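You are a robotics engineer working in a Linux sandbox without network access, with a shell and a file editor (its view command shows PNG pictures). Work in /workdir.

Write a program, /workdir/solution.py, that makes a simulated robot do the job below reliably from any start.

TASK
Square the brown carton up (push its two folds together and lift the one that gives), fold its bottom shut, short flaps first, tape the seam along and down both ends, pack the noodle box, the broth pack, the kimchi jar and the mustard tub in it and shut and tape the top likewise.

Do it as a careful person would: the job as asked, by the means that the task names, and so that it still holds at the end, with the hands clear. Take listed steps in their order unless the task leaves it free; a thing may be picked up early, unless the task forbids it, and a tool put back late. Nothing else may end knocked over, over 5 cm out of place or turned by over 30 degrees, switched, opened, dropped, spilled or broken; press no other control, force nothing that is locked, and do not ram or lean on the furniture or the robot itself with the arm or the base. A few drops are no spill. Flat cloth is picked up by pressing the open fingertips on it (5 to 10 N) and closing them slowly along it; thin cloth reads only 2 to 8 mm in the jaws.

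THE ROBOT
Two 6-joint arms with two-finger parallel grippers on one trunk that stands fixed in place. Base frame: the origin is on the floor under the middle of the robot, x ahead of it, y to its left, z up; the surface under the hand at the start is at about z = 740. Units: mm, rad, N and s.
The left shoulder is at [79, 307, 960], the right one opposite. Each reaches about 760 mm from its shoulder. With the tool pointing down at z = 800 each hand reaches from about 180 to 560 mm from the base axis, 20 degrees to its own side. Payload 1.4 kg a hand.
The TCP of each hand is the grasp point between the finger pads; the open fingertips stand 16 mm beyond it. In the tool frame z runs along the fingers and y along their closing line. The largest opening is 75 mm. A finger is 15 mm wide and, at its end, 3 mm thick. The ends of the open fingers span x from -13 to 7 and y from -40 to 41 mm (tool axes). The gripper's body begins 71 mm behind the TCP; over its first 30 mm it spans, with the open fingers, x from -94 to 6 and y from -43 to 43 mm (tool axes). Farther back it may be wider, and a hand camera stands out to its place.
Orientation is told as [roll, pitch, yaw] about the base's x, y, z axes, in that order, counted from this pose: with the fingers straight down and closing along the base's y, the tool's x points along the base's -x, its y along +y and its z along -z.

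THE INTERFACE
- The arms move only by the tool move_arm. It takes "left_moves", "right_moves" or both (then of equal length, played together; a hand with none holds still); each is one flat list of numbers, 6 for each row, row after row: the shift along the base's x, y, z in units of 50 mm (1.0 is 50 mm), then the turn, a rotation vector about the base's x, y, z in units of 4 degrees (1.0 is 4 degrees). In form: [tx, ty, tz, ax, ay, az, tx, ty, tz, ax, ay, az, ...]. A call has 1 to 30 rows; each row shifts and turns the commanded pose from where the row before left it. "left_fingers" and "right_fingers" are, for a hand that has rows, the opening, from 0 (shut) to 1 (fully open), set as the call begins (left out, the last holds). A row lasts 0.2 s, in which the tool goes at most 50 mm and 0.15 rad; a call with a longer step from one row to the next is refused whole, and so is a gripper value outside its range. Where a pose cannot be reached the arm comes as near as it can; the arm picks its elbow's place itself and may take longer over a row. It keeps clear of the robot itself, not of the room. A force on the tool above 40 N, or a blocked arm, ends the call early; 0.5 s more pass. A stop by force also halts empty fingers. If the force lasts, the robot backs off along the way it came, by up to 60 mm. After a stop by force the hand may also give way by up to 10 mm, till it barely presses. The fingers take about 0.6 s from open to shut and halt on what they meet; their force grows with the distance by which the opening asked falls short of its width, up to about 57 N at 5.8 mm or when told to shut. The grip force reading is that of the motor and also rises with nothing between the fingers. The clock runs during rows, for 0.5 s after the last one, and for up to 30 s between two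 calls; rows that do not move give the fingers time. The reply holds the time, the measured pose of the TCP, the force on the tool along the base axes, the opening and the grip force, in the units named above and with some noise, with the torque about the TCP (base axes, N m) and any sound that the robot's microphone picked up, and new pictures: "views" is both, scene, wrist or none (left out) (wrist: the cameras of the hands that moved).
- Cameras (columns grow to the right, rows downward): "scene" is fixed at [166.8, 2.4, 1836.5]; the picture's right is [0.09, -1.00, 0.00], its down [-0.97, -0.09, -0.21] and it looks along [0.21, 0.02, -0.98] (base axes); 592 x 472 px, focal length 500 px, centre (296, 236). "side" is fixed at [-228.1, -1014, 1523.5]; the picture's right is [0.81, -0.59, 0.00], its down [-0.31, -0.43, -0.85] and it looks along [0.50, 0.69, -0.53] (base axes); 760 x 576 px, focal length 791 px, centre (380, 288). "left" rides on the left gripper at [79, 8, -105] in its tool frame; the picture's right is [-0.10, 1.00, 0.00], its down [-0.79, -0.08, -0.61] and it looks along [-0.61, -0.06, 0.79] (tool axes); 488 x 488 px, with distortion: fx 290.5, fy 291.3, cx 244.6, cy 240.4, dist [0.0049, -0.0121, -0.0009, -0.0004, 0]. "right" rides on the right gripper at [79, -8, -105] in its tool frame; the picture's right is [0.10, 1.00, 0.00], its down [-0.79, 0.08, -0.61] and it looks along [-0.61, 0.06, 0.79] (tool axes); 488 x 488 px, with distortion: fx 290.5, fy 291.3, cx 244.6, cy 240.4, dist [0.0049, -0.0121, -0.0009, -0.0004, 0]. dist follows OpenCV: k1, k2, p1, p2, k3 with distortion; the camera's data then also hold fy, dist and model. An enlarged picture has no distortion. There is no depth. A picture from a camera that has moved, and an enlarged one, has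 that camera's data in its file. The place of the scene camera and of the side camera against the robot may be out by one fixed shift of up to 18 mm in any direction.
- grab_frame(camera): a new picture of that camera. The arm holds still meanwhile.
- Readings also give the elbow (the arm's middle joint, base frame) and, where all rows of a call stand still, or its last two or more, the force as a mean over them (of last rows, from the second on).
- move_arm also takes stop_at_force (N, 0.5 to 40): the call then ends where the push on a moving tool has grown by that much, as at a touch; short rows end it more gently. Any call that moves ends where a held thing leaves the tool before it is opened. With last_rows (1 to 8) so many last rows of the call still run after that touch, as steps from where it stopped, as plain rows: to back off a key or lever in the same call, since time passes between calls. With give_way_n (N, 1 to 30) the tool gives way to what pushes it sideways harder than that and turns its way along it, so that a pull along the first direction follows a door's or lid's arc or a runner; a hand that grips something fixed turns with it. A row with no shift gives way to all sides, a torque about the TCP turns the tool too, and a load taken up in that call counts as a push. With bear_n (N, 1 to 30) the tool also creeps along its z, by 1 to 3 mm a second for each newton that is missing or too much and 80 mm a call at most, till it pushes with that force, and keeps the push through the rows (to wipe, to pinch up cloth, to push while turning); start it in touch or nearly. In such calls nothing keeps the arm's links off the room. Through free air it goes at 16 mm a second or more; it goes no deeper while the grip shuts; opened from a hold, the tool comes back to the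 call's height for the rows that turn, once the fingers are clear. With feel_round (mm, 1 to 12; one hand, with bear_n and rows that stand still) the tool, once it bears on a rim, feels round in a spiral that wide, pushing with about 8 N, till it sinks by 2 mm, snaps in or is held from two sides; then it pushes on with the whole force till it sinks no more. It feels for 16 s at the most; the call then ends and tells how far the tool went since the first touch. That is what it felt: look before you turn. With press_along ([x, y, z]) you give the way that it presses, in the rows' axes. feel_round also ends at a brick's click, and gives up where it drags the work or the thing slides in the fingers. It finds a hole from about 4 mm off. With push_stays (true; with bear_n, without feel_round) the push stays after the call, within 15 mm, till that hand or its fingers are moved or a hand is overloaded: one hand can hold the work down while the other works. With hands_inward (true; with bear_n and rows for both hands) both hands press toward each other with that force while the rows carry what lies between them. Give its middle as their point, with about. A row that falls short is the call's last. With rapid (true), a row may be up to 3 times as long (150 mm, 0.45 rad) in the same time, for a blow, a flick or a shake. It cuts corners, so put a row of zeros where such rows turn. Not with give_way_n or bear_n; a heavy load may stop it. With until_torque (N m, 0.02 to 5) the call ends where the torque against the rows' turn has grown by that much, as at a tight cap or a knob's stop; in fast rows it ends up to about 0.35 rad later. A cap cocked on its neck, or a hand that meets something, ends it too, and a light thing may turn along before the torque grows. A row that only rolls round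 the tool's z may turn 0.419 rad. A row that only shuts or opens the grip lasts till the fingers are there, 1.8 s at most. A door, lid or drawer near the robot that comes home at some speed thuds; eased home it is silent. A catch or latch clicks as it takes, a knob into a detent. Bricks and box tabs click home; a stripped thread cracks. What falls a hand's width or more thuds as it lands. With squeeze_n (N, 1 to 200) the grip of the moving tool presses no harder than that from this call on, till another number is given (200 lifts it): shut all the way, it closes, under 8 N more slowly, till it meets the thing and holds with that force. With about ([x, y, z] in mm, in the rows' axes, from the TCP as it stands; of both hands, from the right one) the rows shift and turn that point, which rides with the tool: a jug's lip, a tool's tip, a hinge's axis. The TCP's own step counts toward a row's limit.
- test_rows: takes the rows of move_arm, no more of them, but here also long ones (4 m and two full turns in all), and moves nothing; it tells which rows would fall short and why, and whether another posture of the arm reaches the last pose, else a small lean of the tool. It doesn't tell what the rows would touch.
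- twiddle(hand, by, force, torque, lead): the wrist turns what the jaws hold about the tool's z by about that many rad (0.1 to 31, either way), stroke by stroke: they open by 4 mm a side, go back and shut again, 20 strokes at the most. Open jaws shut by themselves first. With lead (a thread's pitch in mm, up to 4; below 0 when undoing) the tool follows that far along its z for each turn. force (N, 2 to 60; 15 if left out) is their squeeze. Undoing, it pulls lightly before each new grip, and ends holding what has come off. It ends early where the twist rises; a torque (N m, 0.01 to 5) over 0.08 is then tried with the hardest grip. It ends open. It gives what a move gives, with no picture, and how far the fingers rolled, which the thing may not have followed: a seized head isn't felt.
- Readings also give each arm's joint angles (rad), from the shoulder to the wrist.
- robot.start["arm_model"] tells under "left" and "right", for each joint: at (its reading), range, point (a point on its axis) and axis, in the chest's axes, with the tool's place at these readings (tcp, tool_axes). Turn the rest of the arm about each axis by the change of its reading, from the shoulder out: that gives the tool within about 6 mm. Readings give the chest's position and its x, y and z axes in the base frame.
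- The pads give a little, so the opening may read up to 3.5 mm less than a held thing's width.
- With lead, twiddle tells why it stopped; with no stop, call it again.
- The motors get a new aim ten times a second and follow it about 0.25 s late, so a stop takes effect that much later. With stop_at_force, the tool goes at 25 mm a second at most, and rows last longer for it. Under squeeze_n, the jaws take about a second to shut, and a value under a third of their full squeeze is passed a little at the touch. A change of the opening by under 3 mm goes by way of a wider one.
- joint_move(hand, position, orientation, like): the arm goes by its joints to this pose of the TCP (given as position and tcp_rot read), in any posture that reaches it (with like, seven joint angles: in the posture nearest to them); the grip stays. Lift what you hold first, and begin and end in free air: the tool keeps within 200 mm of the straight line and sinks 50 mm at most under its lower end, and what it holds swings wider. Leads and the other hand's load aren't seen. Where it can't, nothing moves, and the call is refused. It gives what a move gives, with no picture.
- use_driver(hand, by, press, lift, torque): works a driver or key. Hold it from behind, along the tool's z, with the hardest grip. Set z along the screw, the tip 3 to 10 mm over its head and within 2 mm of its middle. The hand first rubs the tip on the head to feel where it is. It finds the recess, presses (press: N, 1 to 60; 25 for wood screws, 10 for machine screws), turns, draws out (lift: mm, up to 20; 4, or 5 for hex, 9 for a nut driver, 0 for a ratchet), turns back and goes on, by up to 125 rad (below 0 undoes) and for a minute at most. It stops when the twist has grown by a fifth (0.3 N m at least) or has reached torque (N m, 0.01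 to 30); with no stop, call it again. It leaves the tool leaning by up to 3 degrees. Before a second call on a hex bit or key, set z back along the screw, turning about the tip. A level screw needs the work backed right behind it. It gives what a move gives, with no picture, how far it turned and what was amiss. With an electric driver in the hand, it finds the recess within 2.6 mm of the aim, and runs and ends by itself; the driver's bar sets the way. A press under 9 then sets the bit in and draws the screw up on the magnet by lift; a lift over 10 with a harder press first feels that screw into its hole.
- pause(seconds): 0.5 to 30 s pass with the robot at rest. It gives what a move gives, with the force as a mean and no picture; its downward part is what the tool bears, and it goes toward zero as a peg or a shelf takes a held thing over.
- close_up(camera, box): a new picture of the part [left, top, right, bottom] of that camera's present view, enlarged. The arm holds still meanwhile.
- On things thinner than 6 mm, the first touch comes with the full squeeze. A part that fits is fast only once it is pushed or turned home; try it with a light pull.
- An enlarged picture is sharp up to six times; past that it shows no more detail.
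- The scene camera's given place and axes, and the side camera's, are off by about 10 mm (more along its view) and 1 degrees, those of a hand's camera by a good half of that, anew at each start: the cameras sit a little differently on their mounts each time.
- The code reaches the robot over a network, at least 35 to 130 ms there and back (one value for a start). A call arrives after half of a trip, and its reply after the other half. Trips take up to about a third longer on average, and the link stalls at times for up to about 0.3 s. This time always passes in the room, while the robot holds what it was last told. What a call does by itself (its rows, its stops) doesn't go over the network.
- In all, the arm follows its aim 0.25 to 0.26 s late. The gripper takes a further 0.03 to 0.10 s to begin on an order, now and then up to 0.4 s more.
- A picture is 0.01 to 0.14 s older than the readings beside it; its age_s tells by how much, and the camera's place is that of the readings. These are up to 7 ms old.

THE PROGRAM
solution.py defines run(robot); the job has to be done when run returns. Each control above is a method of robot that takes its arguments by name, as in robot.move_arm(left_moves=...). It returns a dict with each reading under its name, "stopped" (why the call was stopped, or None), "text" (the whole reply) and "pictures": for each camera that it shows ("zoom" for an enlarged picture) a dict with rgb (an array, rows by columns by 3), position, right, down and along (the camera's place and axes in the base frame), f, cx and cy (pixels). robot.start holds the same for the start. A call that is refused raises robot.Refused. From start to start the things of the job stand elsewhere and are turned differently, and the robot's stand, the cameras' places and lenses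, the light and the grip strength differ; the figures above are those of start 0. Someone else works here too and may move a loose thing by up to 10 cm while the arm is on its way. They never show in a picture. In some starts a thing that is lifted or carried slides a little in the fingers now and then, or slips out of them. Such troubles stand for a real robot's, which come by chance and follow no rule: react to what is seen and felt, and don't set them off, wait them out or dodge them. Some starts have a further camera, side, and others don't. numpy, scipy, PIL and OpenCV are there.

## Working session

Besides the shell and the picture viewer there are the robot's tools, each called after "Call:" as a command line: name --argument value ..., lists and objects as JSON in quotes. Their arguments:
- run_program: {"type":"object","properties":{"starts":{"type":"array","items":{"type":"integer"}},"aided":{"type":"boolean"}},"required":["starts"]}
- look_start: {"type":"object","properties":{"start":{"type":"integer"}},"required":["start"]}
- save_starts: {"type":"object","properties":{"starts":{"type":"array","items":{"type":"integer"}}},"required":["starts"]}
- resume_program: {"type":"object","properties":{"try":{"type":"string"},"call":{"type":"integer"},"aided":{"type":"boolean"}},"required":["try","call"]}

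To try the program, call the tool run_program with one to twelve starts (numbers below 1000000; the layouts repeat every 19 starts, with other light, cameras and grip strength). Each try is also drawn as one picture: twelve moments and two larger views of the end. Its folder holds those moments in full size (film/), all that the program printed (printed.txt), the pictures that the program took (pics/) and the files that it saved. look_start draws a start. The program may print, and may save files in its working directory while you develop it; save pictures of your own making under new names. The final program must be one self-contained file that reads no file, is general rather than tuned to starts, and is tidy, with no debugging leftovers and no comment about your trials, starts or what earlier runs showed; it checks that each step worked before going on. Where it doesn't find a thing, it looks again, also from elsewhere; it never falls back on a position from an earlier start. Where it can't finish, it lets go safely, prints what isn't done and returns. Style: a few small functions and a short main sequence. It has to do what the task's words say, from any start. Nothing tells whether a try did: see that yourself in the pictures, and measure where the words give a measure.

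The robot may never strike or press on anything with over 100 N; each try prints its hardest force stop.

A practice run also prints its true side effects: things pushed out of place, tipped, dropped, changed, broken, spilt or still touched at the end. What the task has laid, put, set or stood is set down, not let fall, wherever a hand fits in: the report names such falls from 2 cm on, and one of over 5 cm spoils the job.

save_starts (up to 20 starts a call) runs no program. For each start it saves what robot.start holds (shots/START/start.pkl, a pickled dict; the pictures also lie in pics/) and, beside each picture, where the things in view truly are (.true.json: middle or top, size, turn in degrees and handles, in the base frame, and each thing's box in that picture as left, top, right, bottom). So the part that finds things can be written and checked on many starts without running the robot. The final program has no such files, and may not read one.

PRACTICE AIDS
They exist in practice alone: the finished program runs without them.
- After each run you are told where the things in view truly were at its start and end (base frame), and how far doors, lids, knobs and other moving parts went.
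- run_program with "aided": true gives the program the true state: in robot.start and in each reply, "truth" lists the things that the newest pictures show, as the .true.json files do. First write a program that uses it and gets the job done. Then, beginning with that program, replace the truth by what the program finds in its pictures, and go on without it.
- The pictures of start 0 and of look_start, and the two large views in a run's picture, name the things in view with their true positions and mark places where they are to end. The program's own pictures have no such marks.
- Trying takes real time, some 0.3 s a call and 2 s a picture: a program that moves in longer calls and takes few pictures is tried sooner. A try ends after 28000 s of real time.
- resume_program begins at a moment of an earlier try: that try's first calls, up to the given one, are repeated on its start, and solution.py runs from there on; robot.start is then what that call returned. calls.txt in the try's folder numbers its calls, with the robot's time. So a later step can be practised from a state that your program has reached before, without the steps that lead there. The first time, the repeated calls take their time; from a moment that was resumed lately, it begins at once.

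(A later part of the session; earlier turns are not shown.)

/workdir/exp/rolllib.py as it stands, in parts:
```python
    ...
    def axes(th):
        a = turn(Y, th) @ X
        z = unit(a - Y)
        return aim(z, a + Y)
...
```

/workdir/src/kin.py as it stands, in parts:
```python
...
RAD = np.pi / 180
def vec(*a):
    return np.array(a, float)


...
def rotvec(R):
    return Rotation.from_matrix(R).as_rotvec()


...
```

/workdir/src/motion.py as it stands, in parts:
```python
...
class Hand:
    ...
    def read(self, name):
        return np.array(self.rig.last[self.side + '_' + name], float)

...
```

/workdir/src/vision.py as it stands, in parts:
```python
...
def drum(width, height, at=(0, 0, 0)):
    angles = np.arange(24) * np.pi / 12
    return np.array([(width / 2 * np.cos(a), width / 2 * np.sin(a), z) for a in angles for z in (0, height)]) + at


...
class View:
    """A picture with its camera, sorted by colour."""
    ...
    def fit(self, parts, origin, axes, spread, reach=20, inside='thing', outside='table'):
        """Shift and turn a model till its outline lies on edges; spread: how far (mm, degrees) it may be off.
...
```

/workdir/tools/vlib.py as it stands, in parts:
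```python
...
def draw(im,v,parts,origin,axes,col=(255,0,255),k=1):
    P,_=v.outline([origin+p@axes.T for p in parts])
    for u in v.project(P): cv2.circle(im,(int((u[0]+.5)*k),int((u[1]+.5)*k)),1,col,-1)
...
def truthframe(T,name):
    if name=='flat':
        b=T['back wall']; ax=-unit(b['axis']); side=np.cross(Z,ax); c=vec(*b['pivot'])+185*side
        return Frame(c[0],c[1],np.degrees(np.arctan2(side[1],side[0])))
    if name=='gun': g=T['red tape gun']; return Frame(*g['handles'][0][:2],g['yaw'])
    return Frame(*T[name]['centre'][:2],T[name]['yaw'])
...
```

View /workdir/view/b.png

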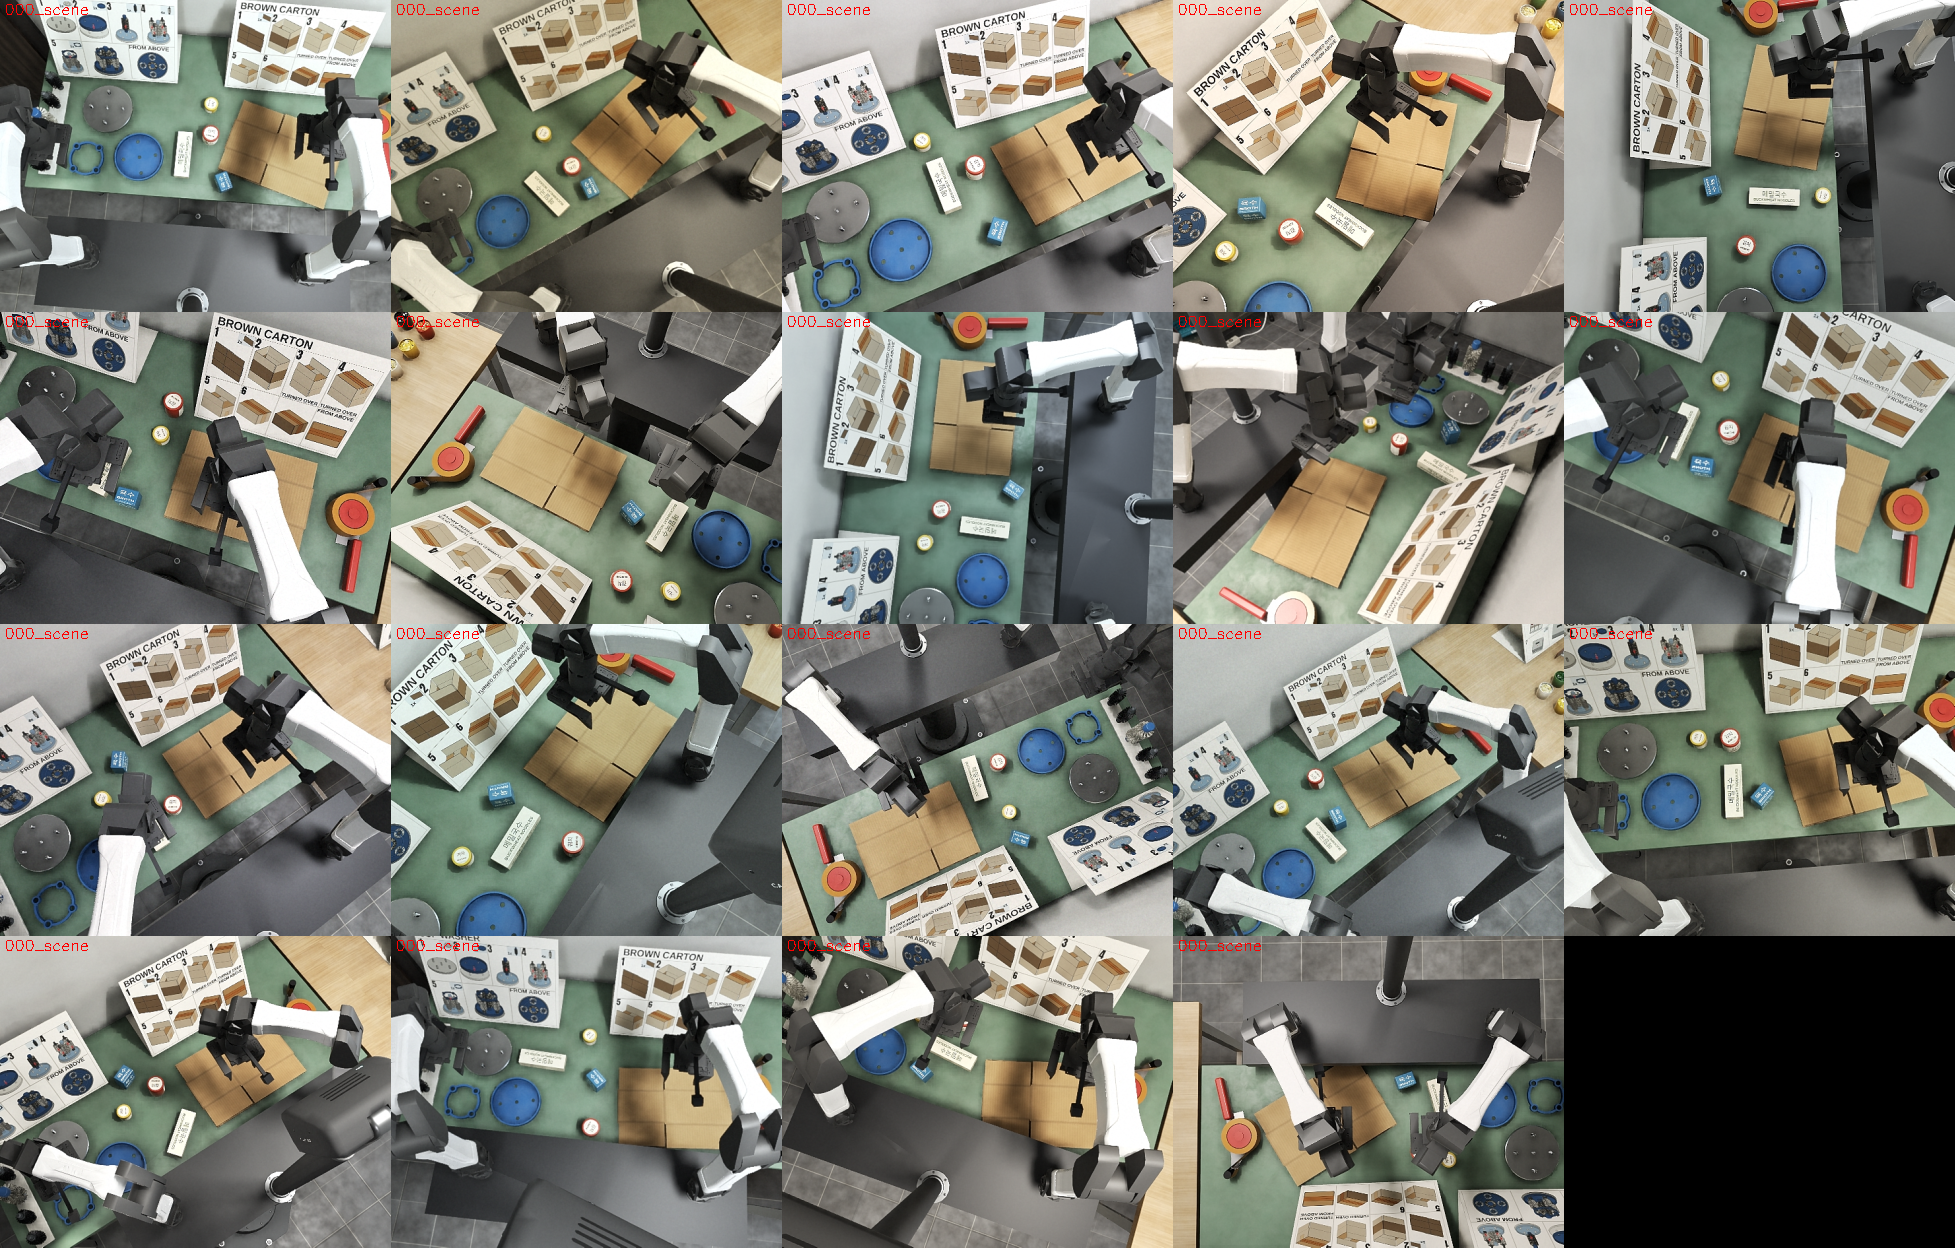

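```bash
cd /workdir
python3 - <<'E'
import pickle,cv2,numpy as np
ims=[]
for s,keys in ((0,('gun','kimchi jar','mustard tub')),(12,('gun','gunfar','broth pack'))):
    D=pickle.load(open(f'runs/061_start{s}/data.pkl','rb'))
    ims.append(np.hstack([list(D[k]['pictures'].values())[0]['rgb'][...,::-1] for k in keys]))
cv2.imwrite('view/a.png',np.vstack(ims))
E
```

```text
(no output)
```

View /workdir/view/a.png

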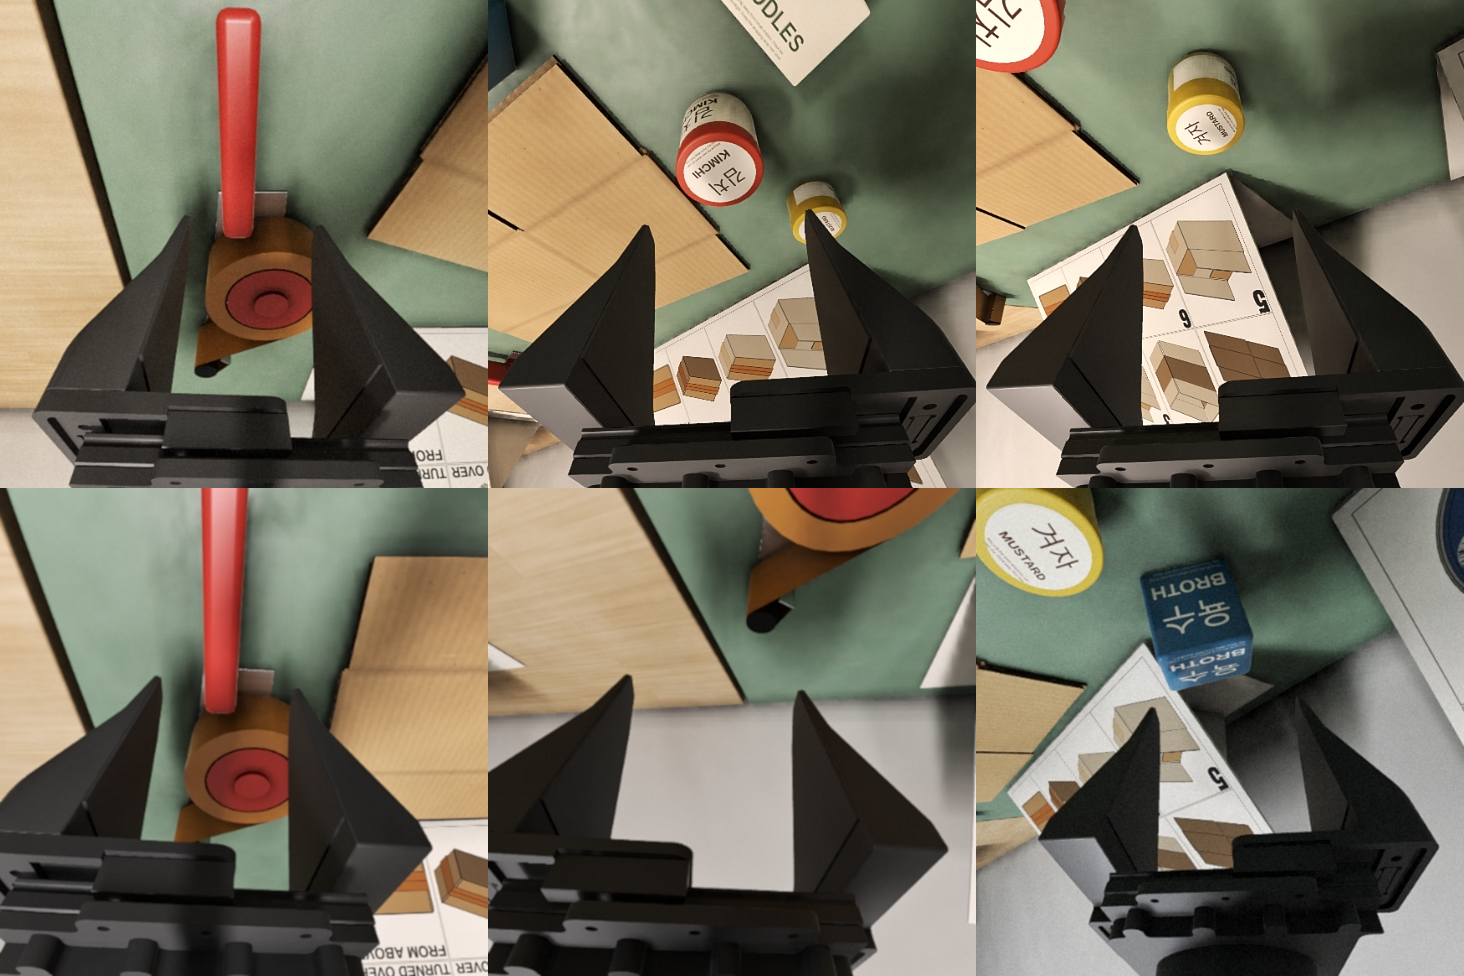

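```bash
cd /workdir; cat > tools/v3.py <<'E'
exec(open('/workdir/tools/vlib.py').read())
def finger(w,s):
    return np.array([(x,s*(w/2+t),z) for x,z,th in ((5,18,2.5),(-6,18,2.5),(5,-10,7.5),(-31,-10,7.5),(5,-20,11),(-40,-20,11)) for t in (0,th)],float)
HANDLE=np.array([(u,v,z) for u in (-57,72) for v,z in ((-11,15),(11,15),(-11,39),(11,39),(-6,43),(6,43))],float)
CORE=drum(72,1,(130,26,54))
ims=[]
for s in (0,8,12,17):
    D=pickle.load(open(f'runs/061_start{s}/data.pkl','rb')); T=D['truth']
    for k in ('gun','kimchi jar','noodle box'):
        if k not in D: continue
        pic=list(D[k]['pictures'].values())[0]; v=View(pic); side='right' if k=='gun' else 'left'; sg=-1 if side=='right' else 1
        M=np.column_stack([(-0.10*sg,1,0),(-0.79,-0.08*sg,-0.61),(-0.61,-0.06*sg,0.79)]); U,_,V=np.linalg.svd(M); M=U@V
        A=v.axes@M.T; p=v.origin-A@vec(79,8*sg,-105); w=60 if k=='gun' else 75
        parts=[finger(w,1),finger(w,-1)]
        o,B,sup=v.fit(parts,p,A,vec(12,12,12,.01,.01,.01),14,'dark','light')
        print(s,k,(o-p)@A,'%.2f'%sup)
        im=cv2.undistort(pic['rgb'],v.lens,np.array(pic['dist']))[...,::-1].copy(); im=cv2.resize(im,None,fx=2,fy=2); draw(im,v,parts,o,B,k=2)
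        if k=='gun':
            t=truthframe(T,'gun'); print(T['red tape gun'])
            o,B,sup=v.fit([HANDLE,CORE],t.origin,t.axes,vec(30,30,20,3,3,15),25,'red','not red'); draw(im,v,[HANDLE,CORE],o,B,(255,255,0),2)
            print('   gun',o-t.origin,rotvec(B@t.axes.T)/RAD,'%.2f'%sup); ims.append(im[:800,100:900])
cv2.imwrite('view/a.png',cv2.resize(np.hstack(ims[:3]),None,fx=.75,fy=.75))
E
python3 tools/v3.py
```

```text
0 gun [ -0.5   4.6 -12.2] 0.68
{'name': 'red tape gun', 'centre': [496.0, -577.0, 769.0], 'size': [307.0, 125.0, 58.0], 'yaw': 1.0, 'tilt': 0, 'foot_top_z': [740.0, 798.0], 'handles': [[403.0, -596.0, 769.0]]}
   gun [-1.1 -5.2  9.9] [-1.  -0.3  4.8] 0.94
0 kimchi jar [ -0.2  -2.5 -12.2] 0.68
0 noodle box [ -0.3  -2.6 -10.8] 0.67
8 gun [  6.8   1.  -16.4] 0.64
{'name': 'red tape gun', 'centre': [410.0, -370.0, 769.0], 'size': [307.0, 125.0, 58.0], 'yaw': 8.0, 'tilt': 0, 'foot_top_z': [740.0, 798.0], 'handles': [[320.0, -400.0, 769.0]]}
   gun [-5.4 -0.6 10.7] [ 0.6 -0.6  2.4] 0.92
8 kimchi jar [  7.8  -3.1 -10.8] 0.67
8 noodle box [ 7.1 -2.7 -6.1] 0.58
12 gun [-2.5 -2.2 13.3] 0.40
{'name': 'red tape gun', 'centre': [509.0, -515.0, 769.0], 'size': [307.0, 125.0, 58.0], 'yaw': -4.0, 'tilt': 0, 'foot_top_z': [740.0, 798.0], 'handles': [[415.0, -527.0, 769.0]]}
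   gun [ -8.  -11.2   4. ] [ 1.9 -0.1  1.7] 0.88
12 kimchi jar [-8.1  1.4  3. ] 0.68
12 noodle box [-7.8  1.3  3.9] 0.67
17 gun [ -6.7   1.5 -12.1] 0.62
{'name': 'red tape gun', 'centre': [366.0, -462.0, 769.0], 'size': [307.0, 125.0, 58.0], 'yaw': -1.0, 'tilt': 0, 'foot_top_z': [740.0, 798.0], 'handles': [[272.0, -478.0, 769.0]]}
   gun [ 8.9 -0.4  4.4] [ 0.6 -1.8 -3.4] 0.98
17 kimchi jar [-3.9 -1.   0.6] 0.68
17 noodle box [-4.2 -1.   0.1] 0.71
```

View /workdir/view/a.png

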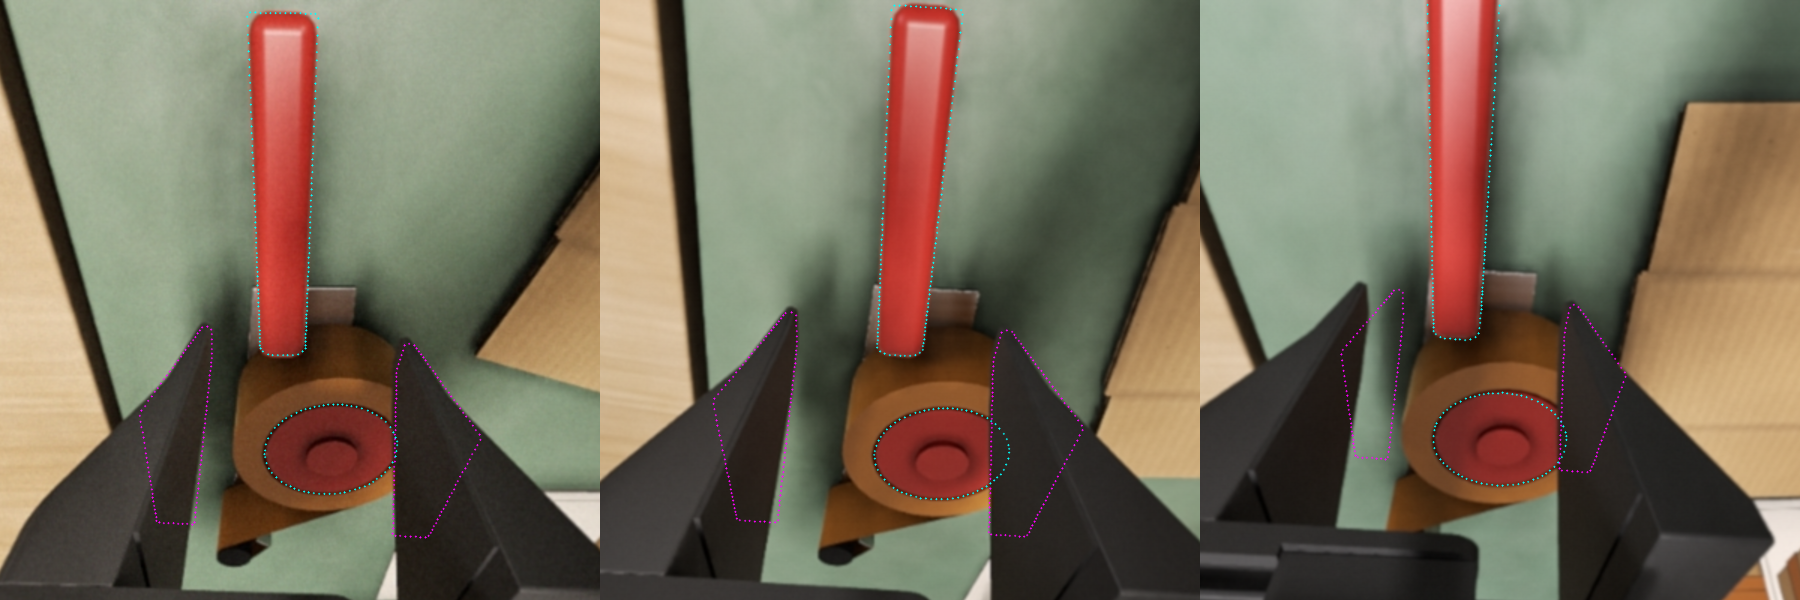

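```bash
cd /workdir; grep -l "def run" exp/t*.py; sed -n 1,40p exp/t5.py; cat exp/t6.py | head -20; grep -h "heard" runs/057_start6/log.txt | head -3; grep -h "STOP" runs/0[3-5]*/log.txt | sed 's/.*STOP//' | cut -c1-60 | sed 's/[0-9.]\+/N/g' | sort | uniq -c; tail -3 runs/057_start6/calls.txt | cut -c1-300; cat runs/057_start6/printed.txt | tail -5
```

```text
exp/t1.py
exp/t2.py
exp/t3.py
exp/t4.py
exp/t5.py
exp/t6.py
exp/tapelib.py
def run(robot):
    rig = Rig(robot); L, R = rig.left, rig.right
    box = Box((410, -120), 142, 927)
    gun = Gun(R)
    def look(tag):
        if tag in ('side', 'wall', 'top1', 'mid', 'top2'): return
        T, _ = zoom(rig, tag, box.at(90, 0, 0), 200, 'scene')
        if 'red tape gun' in T: gun.true(T, t=box.along)
    hold1(rig, box)
    quiet()
    tape(rig, gun, box, look)
def run(robot):
    rig = Rig(robot); L, R = rig.left, rig.right
    box = Box((410, -120), 144, 927)
    gun = Gun(R)
    quiet()
    def axes(g): return gun_axes(box.along, g) @ gun.hold
    def go(*steps, **o): R.go(*[R.pose(P, axes(g), point=gun.point) for P, g in steps], **o)
    def local(P): 
        d = P - box.at()
        return vec(d @ box.along, d @ box.across, d[2])
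    def lf(F): return vec(F @ box.along, F @ box.across, F[2])
    RL = lean(-box.along, 42); a = 20
    L.go(*L.swing(L.pose(box.at(a, 0, 110), RL)), fingers=1)
    L.go(L.pose(box.at(a, 0, 55), RL), L.pose(box.at(a, 0, 25), RL, -5 * Z), L.pose(box.at(a, 0, 12), RL, -10 * Z), speed=60)
    L.go(L.pose(box.at(a, 0, 5), RL, -15 * Z), fingers=0.55, speed=20)
    go((box.at(-160, 110, 0), 10), (box.at(-160, -12, -30), 10))
    P = R.bear(box.at(-135, -12, -30), axes(10), 2.5 * box.along, gun.point)
    for hold in (26, 17):
        L.go(L.pose(box.at(a, 0, 5), RL, -hold * Z), speed=40)
        for F in (3, 4, 5, 6, 7, 8, 9):
  at [-106.7   -0.9  -38.9] want [-111.   -0.  -42.] F [-7.3  0.3 -2.9] heard: rip 
  at [-105.9    0.2  -15.4] want [-106.1    0.   -15. ] F [-5.5  0.8 -5.8] heard: rip 
top [-88.1   7.8  10.5] heard: rip
      1  stopped in row N (left hand): the force on the tool passed 
      1  stopped in row N (right hand): the force on the tool passe
      2  stopped in row N (right hand): the force on the tool passed
164 224.5 s move_arm
165 225.7 s move_arm
166 225.8 s close_up
```

```bash
cd /workdir; grep -h "STOP" runs/*/log.txt | sed 's/.*STOP//' | sed 's/[0-9.]\+/N/g' | sort | uniq -c | sort -rn | head -8; sed -n 1,30p exp/t4.py; cat exp/g4.py | head -30; grep -v "^TRUTH" runs/057_start6/log.txt | cut -c1-120 | head -50
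```

```text
     14  stopped in row N (right hand): the force on the tool changed by as much as was asked; the commanded pose now l
      9  stopped in row N (left hand): the force on the tool changed by as much as was asked; the commanded pose now li
      2  stopped in row N (right hand): the force on the tool passed its limit at N N (the readings are from after the
      2  stopped in row N (left hand): the force on the tool passed its limit at N N (the readings are from after the 
      1  stopped in row N (right hand): the force on the tool passed its limit at N N (the readings are from after th
      1  stopped in row N (right hand): the force on the tool changed by as much as was asked; the commanded pose now 
      1  stopped in row N (right hand): the arm was blocked (hand on something outside); the commanded pose is now the
      1  stopped in row N (left hand): the force on the tool changed by as much as was asked; the commanded pose now l
def run(robot):
    rig = Rig(robot); L, R = rig.left, rig.right
    box = Box((401, -86), 90, 927)
    def look(tag): 
        T, _ = zoom(rig, tag, box.at(0, 0, -40), 260, 'side')
        for n in ('front wall', 'back wall', 'left wall', 'right wall'):
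            if n in T: log(n, T[n].get('centre'), T[n].get('yaw'))
    swivel(rig, box, (410, -120), 142, 4, look)
    look('done')
    L.go(*L.swing((vec(330, 250, 1020), DOWN)))
    R.go(*R.swing((vec(380, -400, 1000), DOWN)))
    gun = take_gun(rig)
    zoom(rig, 'gun', R.at, 300, 'side')
    t = box.along
    R.go(*R.swing(gun.pose(box.at(-60, 190, 110), 25, t=t), 12))
    R.go(gun.pose(box.at(-60, 125, 20), 15, t=t)); R.sync()
    T, _ = zoom(rig, 'up', box.at(0, 0, 60), 330, 'side')
    T = truth(robot.grab_frame(camera='right')) if 'red tape gun' not in T else T
    if 'red tape gun' in T: gun.true(T, t=t)
    log(T['red tape gun'], T['brown carton'])
def run(robot):
    rig = Rig(robot); L, R = rig.left, rig.right
    gun = Gun(R)
    def look(tag, s=90):
        T, _ = zoom(rig, tag, gun.roller(), s); gun.true(T, tag == 'near')
    look('near')
    for g, f, y0, y1 in ((60, 5, -270, -240), (60, 14, -240, -210), (80, 10, -210, -180), (0, 10, -270, -240), (-25, 10, -240, -210), (-38, 10, -210, -180)):
        R.go(gun.pose(vec(450, y0, 785), g), speed=100)
        R.go(gun.pose(vec(450, y0, 764), g, -f * Z), speed=30)
        R.go(gun.pose(vec(450, y1, 764), g, -f * Z), speed=30)
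        look('g%df%d' % (g, f))
        R.go(gun.pose(vec(450, y1, 785), g), speed=100)
  t157.1 l p[ 380 -101 1049] e[-4. -1.  2.] er0.6 F[-2.  2. -1.] w75.1 sl0.61 
  t160.1 l p[377 -99 946] e[ 10. -18.  19.] er6.2 F[ 0.  0. 10.] w75.1 sl0.96 
  t162.8 l p[374 -94 931] e[ 30. -38.  37.] er13.6 F[-2.  2. 21.] w41.1 sl0.88 
side [ 44.9  99.4 -12.5] [-2.1 -2.  -4.2]
side [-72.   90.  -13.5] [-1.5 -2.9 -1.9]
seam [ 413.3 -115. ] 146.58733676828913
wall [-111.    -1.2  -38.6]
  at [-106.7   -0.9  -38.9] want [-111.   -0.  -42.] F [-7.3  0.3 -2.9] heard: rip 
  at [-106.3   -0.2  -32.8] want [-106.7   -0.   -33. ] F [-7.1  0.4 -5.7]  
  at [-106.1    0.4  -23.3] want [-106.3    0.   -24. ] F [-8.6  0.3 -4.8]  
  at [-105.9    0.2  -15.4] want [-106.1    0.   -15. ] F [-5.5  0.8 -5.8] heard: rip 
  at [-105.9    0.8   -6.5] want [-105.9    0.    -7. ] F [-7.2 -0.2 -6.4]  
top [-88.1   7.8  10.5] heard: rip
  at [-92.5   5.4   8.4] want [-93.5   0.   10.5] F [1.  1.5 2. ]  
  at [-89.8   1.1   8.1] want [-82.5  -0.    8.4] F [-0.9  0.5  0.6]  
  at [-77.4   1.5   8.2] want [-71.5   0.    8.1] F [-0.4  0.1  2.4]  
  at [-62.1   1.1   8.3] want [-60.5  -0.    8.2] F [-1.7 -0.7  1.8] heard: rip 
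  at [-43.4   2.3   8.7] want [-44.5  -0.    8.4] F [-0.3 -0.5  0.3] heard: rip 
  at [-29.    2.    8.4] want [-28.5   0.    8.7] F [-0.5 -0.3  1.2]  
  at [-13.3  -0.2   8.1] want [-12.5   0.    8.4] F [-1.3 -1.   2.5] heard: rip 
  at [ 3.6 -0.1  7.4] want [ 3.5 -0.   8.1] F [-1.5 -0.1  0.9] heard: rip 
  at [21.1  0.1  5.9] want [19.5 -0.   7.4] F [-0.7  0.   2. ] heard: rip 
  at [36.  -0.3  4.5] want [35.5 -0.   5.9] F [-0.2 -2.1  1.6] heard: rip 
  at [52.  -0.1  2.9] want [51.5  0.   4.5] F [-0.6  1.3  1.3]  
  at [67.2  0.2  1.5] want [67.5 -0.   2.9] F [-0.3 -1.7  1.8] heard: rip 
  at [78.  -0.6  1.2] want [80.5  0.   1.4] F [-1.3  1.1  0.5] heard: rip 
  at [93.2 -0.4  1.2] want [93.5  0.   1.2] F [-0.6  0.5  0.8] heard: rip 
  at [105.5   0.    0.6] want [106.5   0.    1.2] F [-1.2  1.   0.8]  
  at [117.7  -0.3   0.8] want [118.5  -0.    0.6] F [-0.4  0.9  0.2] heard: rip 
hang [ 4.1 -0.8  5.4]
roller true [289.2 -44.  913.8] read [290.1 -31.8 901.7] g 55 lean 1
end [133.6  -2.9 -30.4] 
  at [131.9  -2.7 -25.9] want [133.6   0.  -26.7] F [ 4.9  0.1 -4.8] heard: rip 
  at [128.7  -1.3 -24.1] want [131.9  -0.  -24.7] F [ 9.7  1.8 -3.1]  
  at [125.2  -0.3 -31. ] want [128.7   0.  -32.7] F [ 8.6 -0.5 -2.7] heard: rip 
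  at [125.3  -1.3 -40. ] want [125.2   0.  -40.7] F [ 8.5 -0.6 -2.3]  
  at [125.   -1.6 -48. ] want [125.3   0.  -48.7] F [ 9.5  0.8 -1.8]  
  at [125.3  -1.4 -56.3] want [125.    0.  -56.7] F [ 8.6 -0.5 -2.9] heard: rip 
roller true [305.2 -51.9 879.6] read [309.5 -44.8 870.7] g 52 lean 3
  at [127.8  -3.  -58.6] want [125.3   0.  -56.7] F [ 7.2 -0.5 -3.6]  
  at [131.   -1.9 -55.6] want [127.8  -0.  -56.7] F [ 6.6 -1.8 -4.5] heard: snap 
  at [134.7  -4.5 -52.7] want [131.    0.  -56.7] F [ 6.8 -1.5 -4. ]  
  at [138.2 -11.5 -47.5] want [134.7   0.  -56.7] F [ 9.1 -0.8  1.6]  
roller true [301.  -40.7 882.8] read [304.2 -29.3 879.5] g 22 lean 3


roller true [ 296.1  -33.1 1005.4] read [296.5 -17.2 998.9] g 34 lean -0
```

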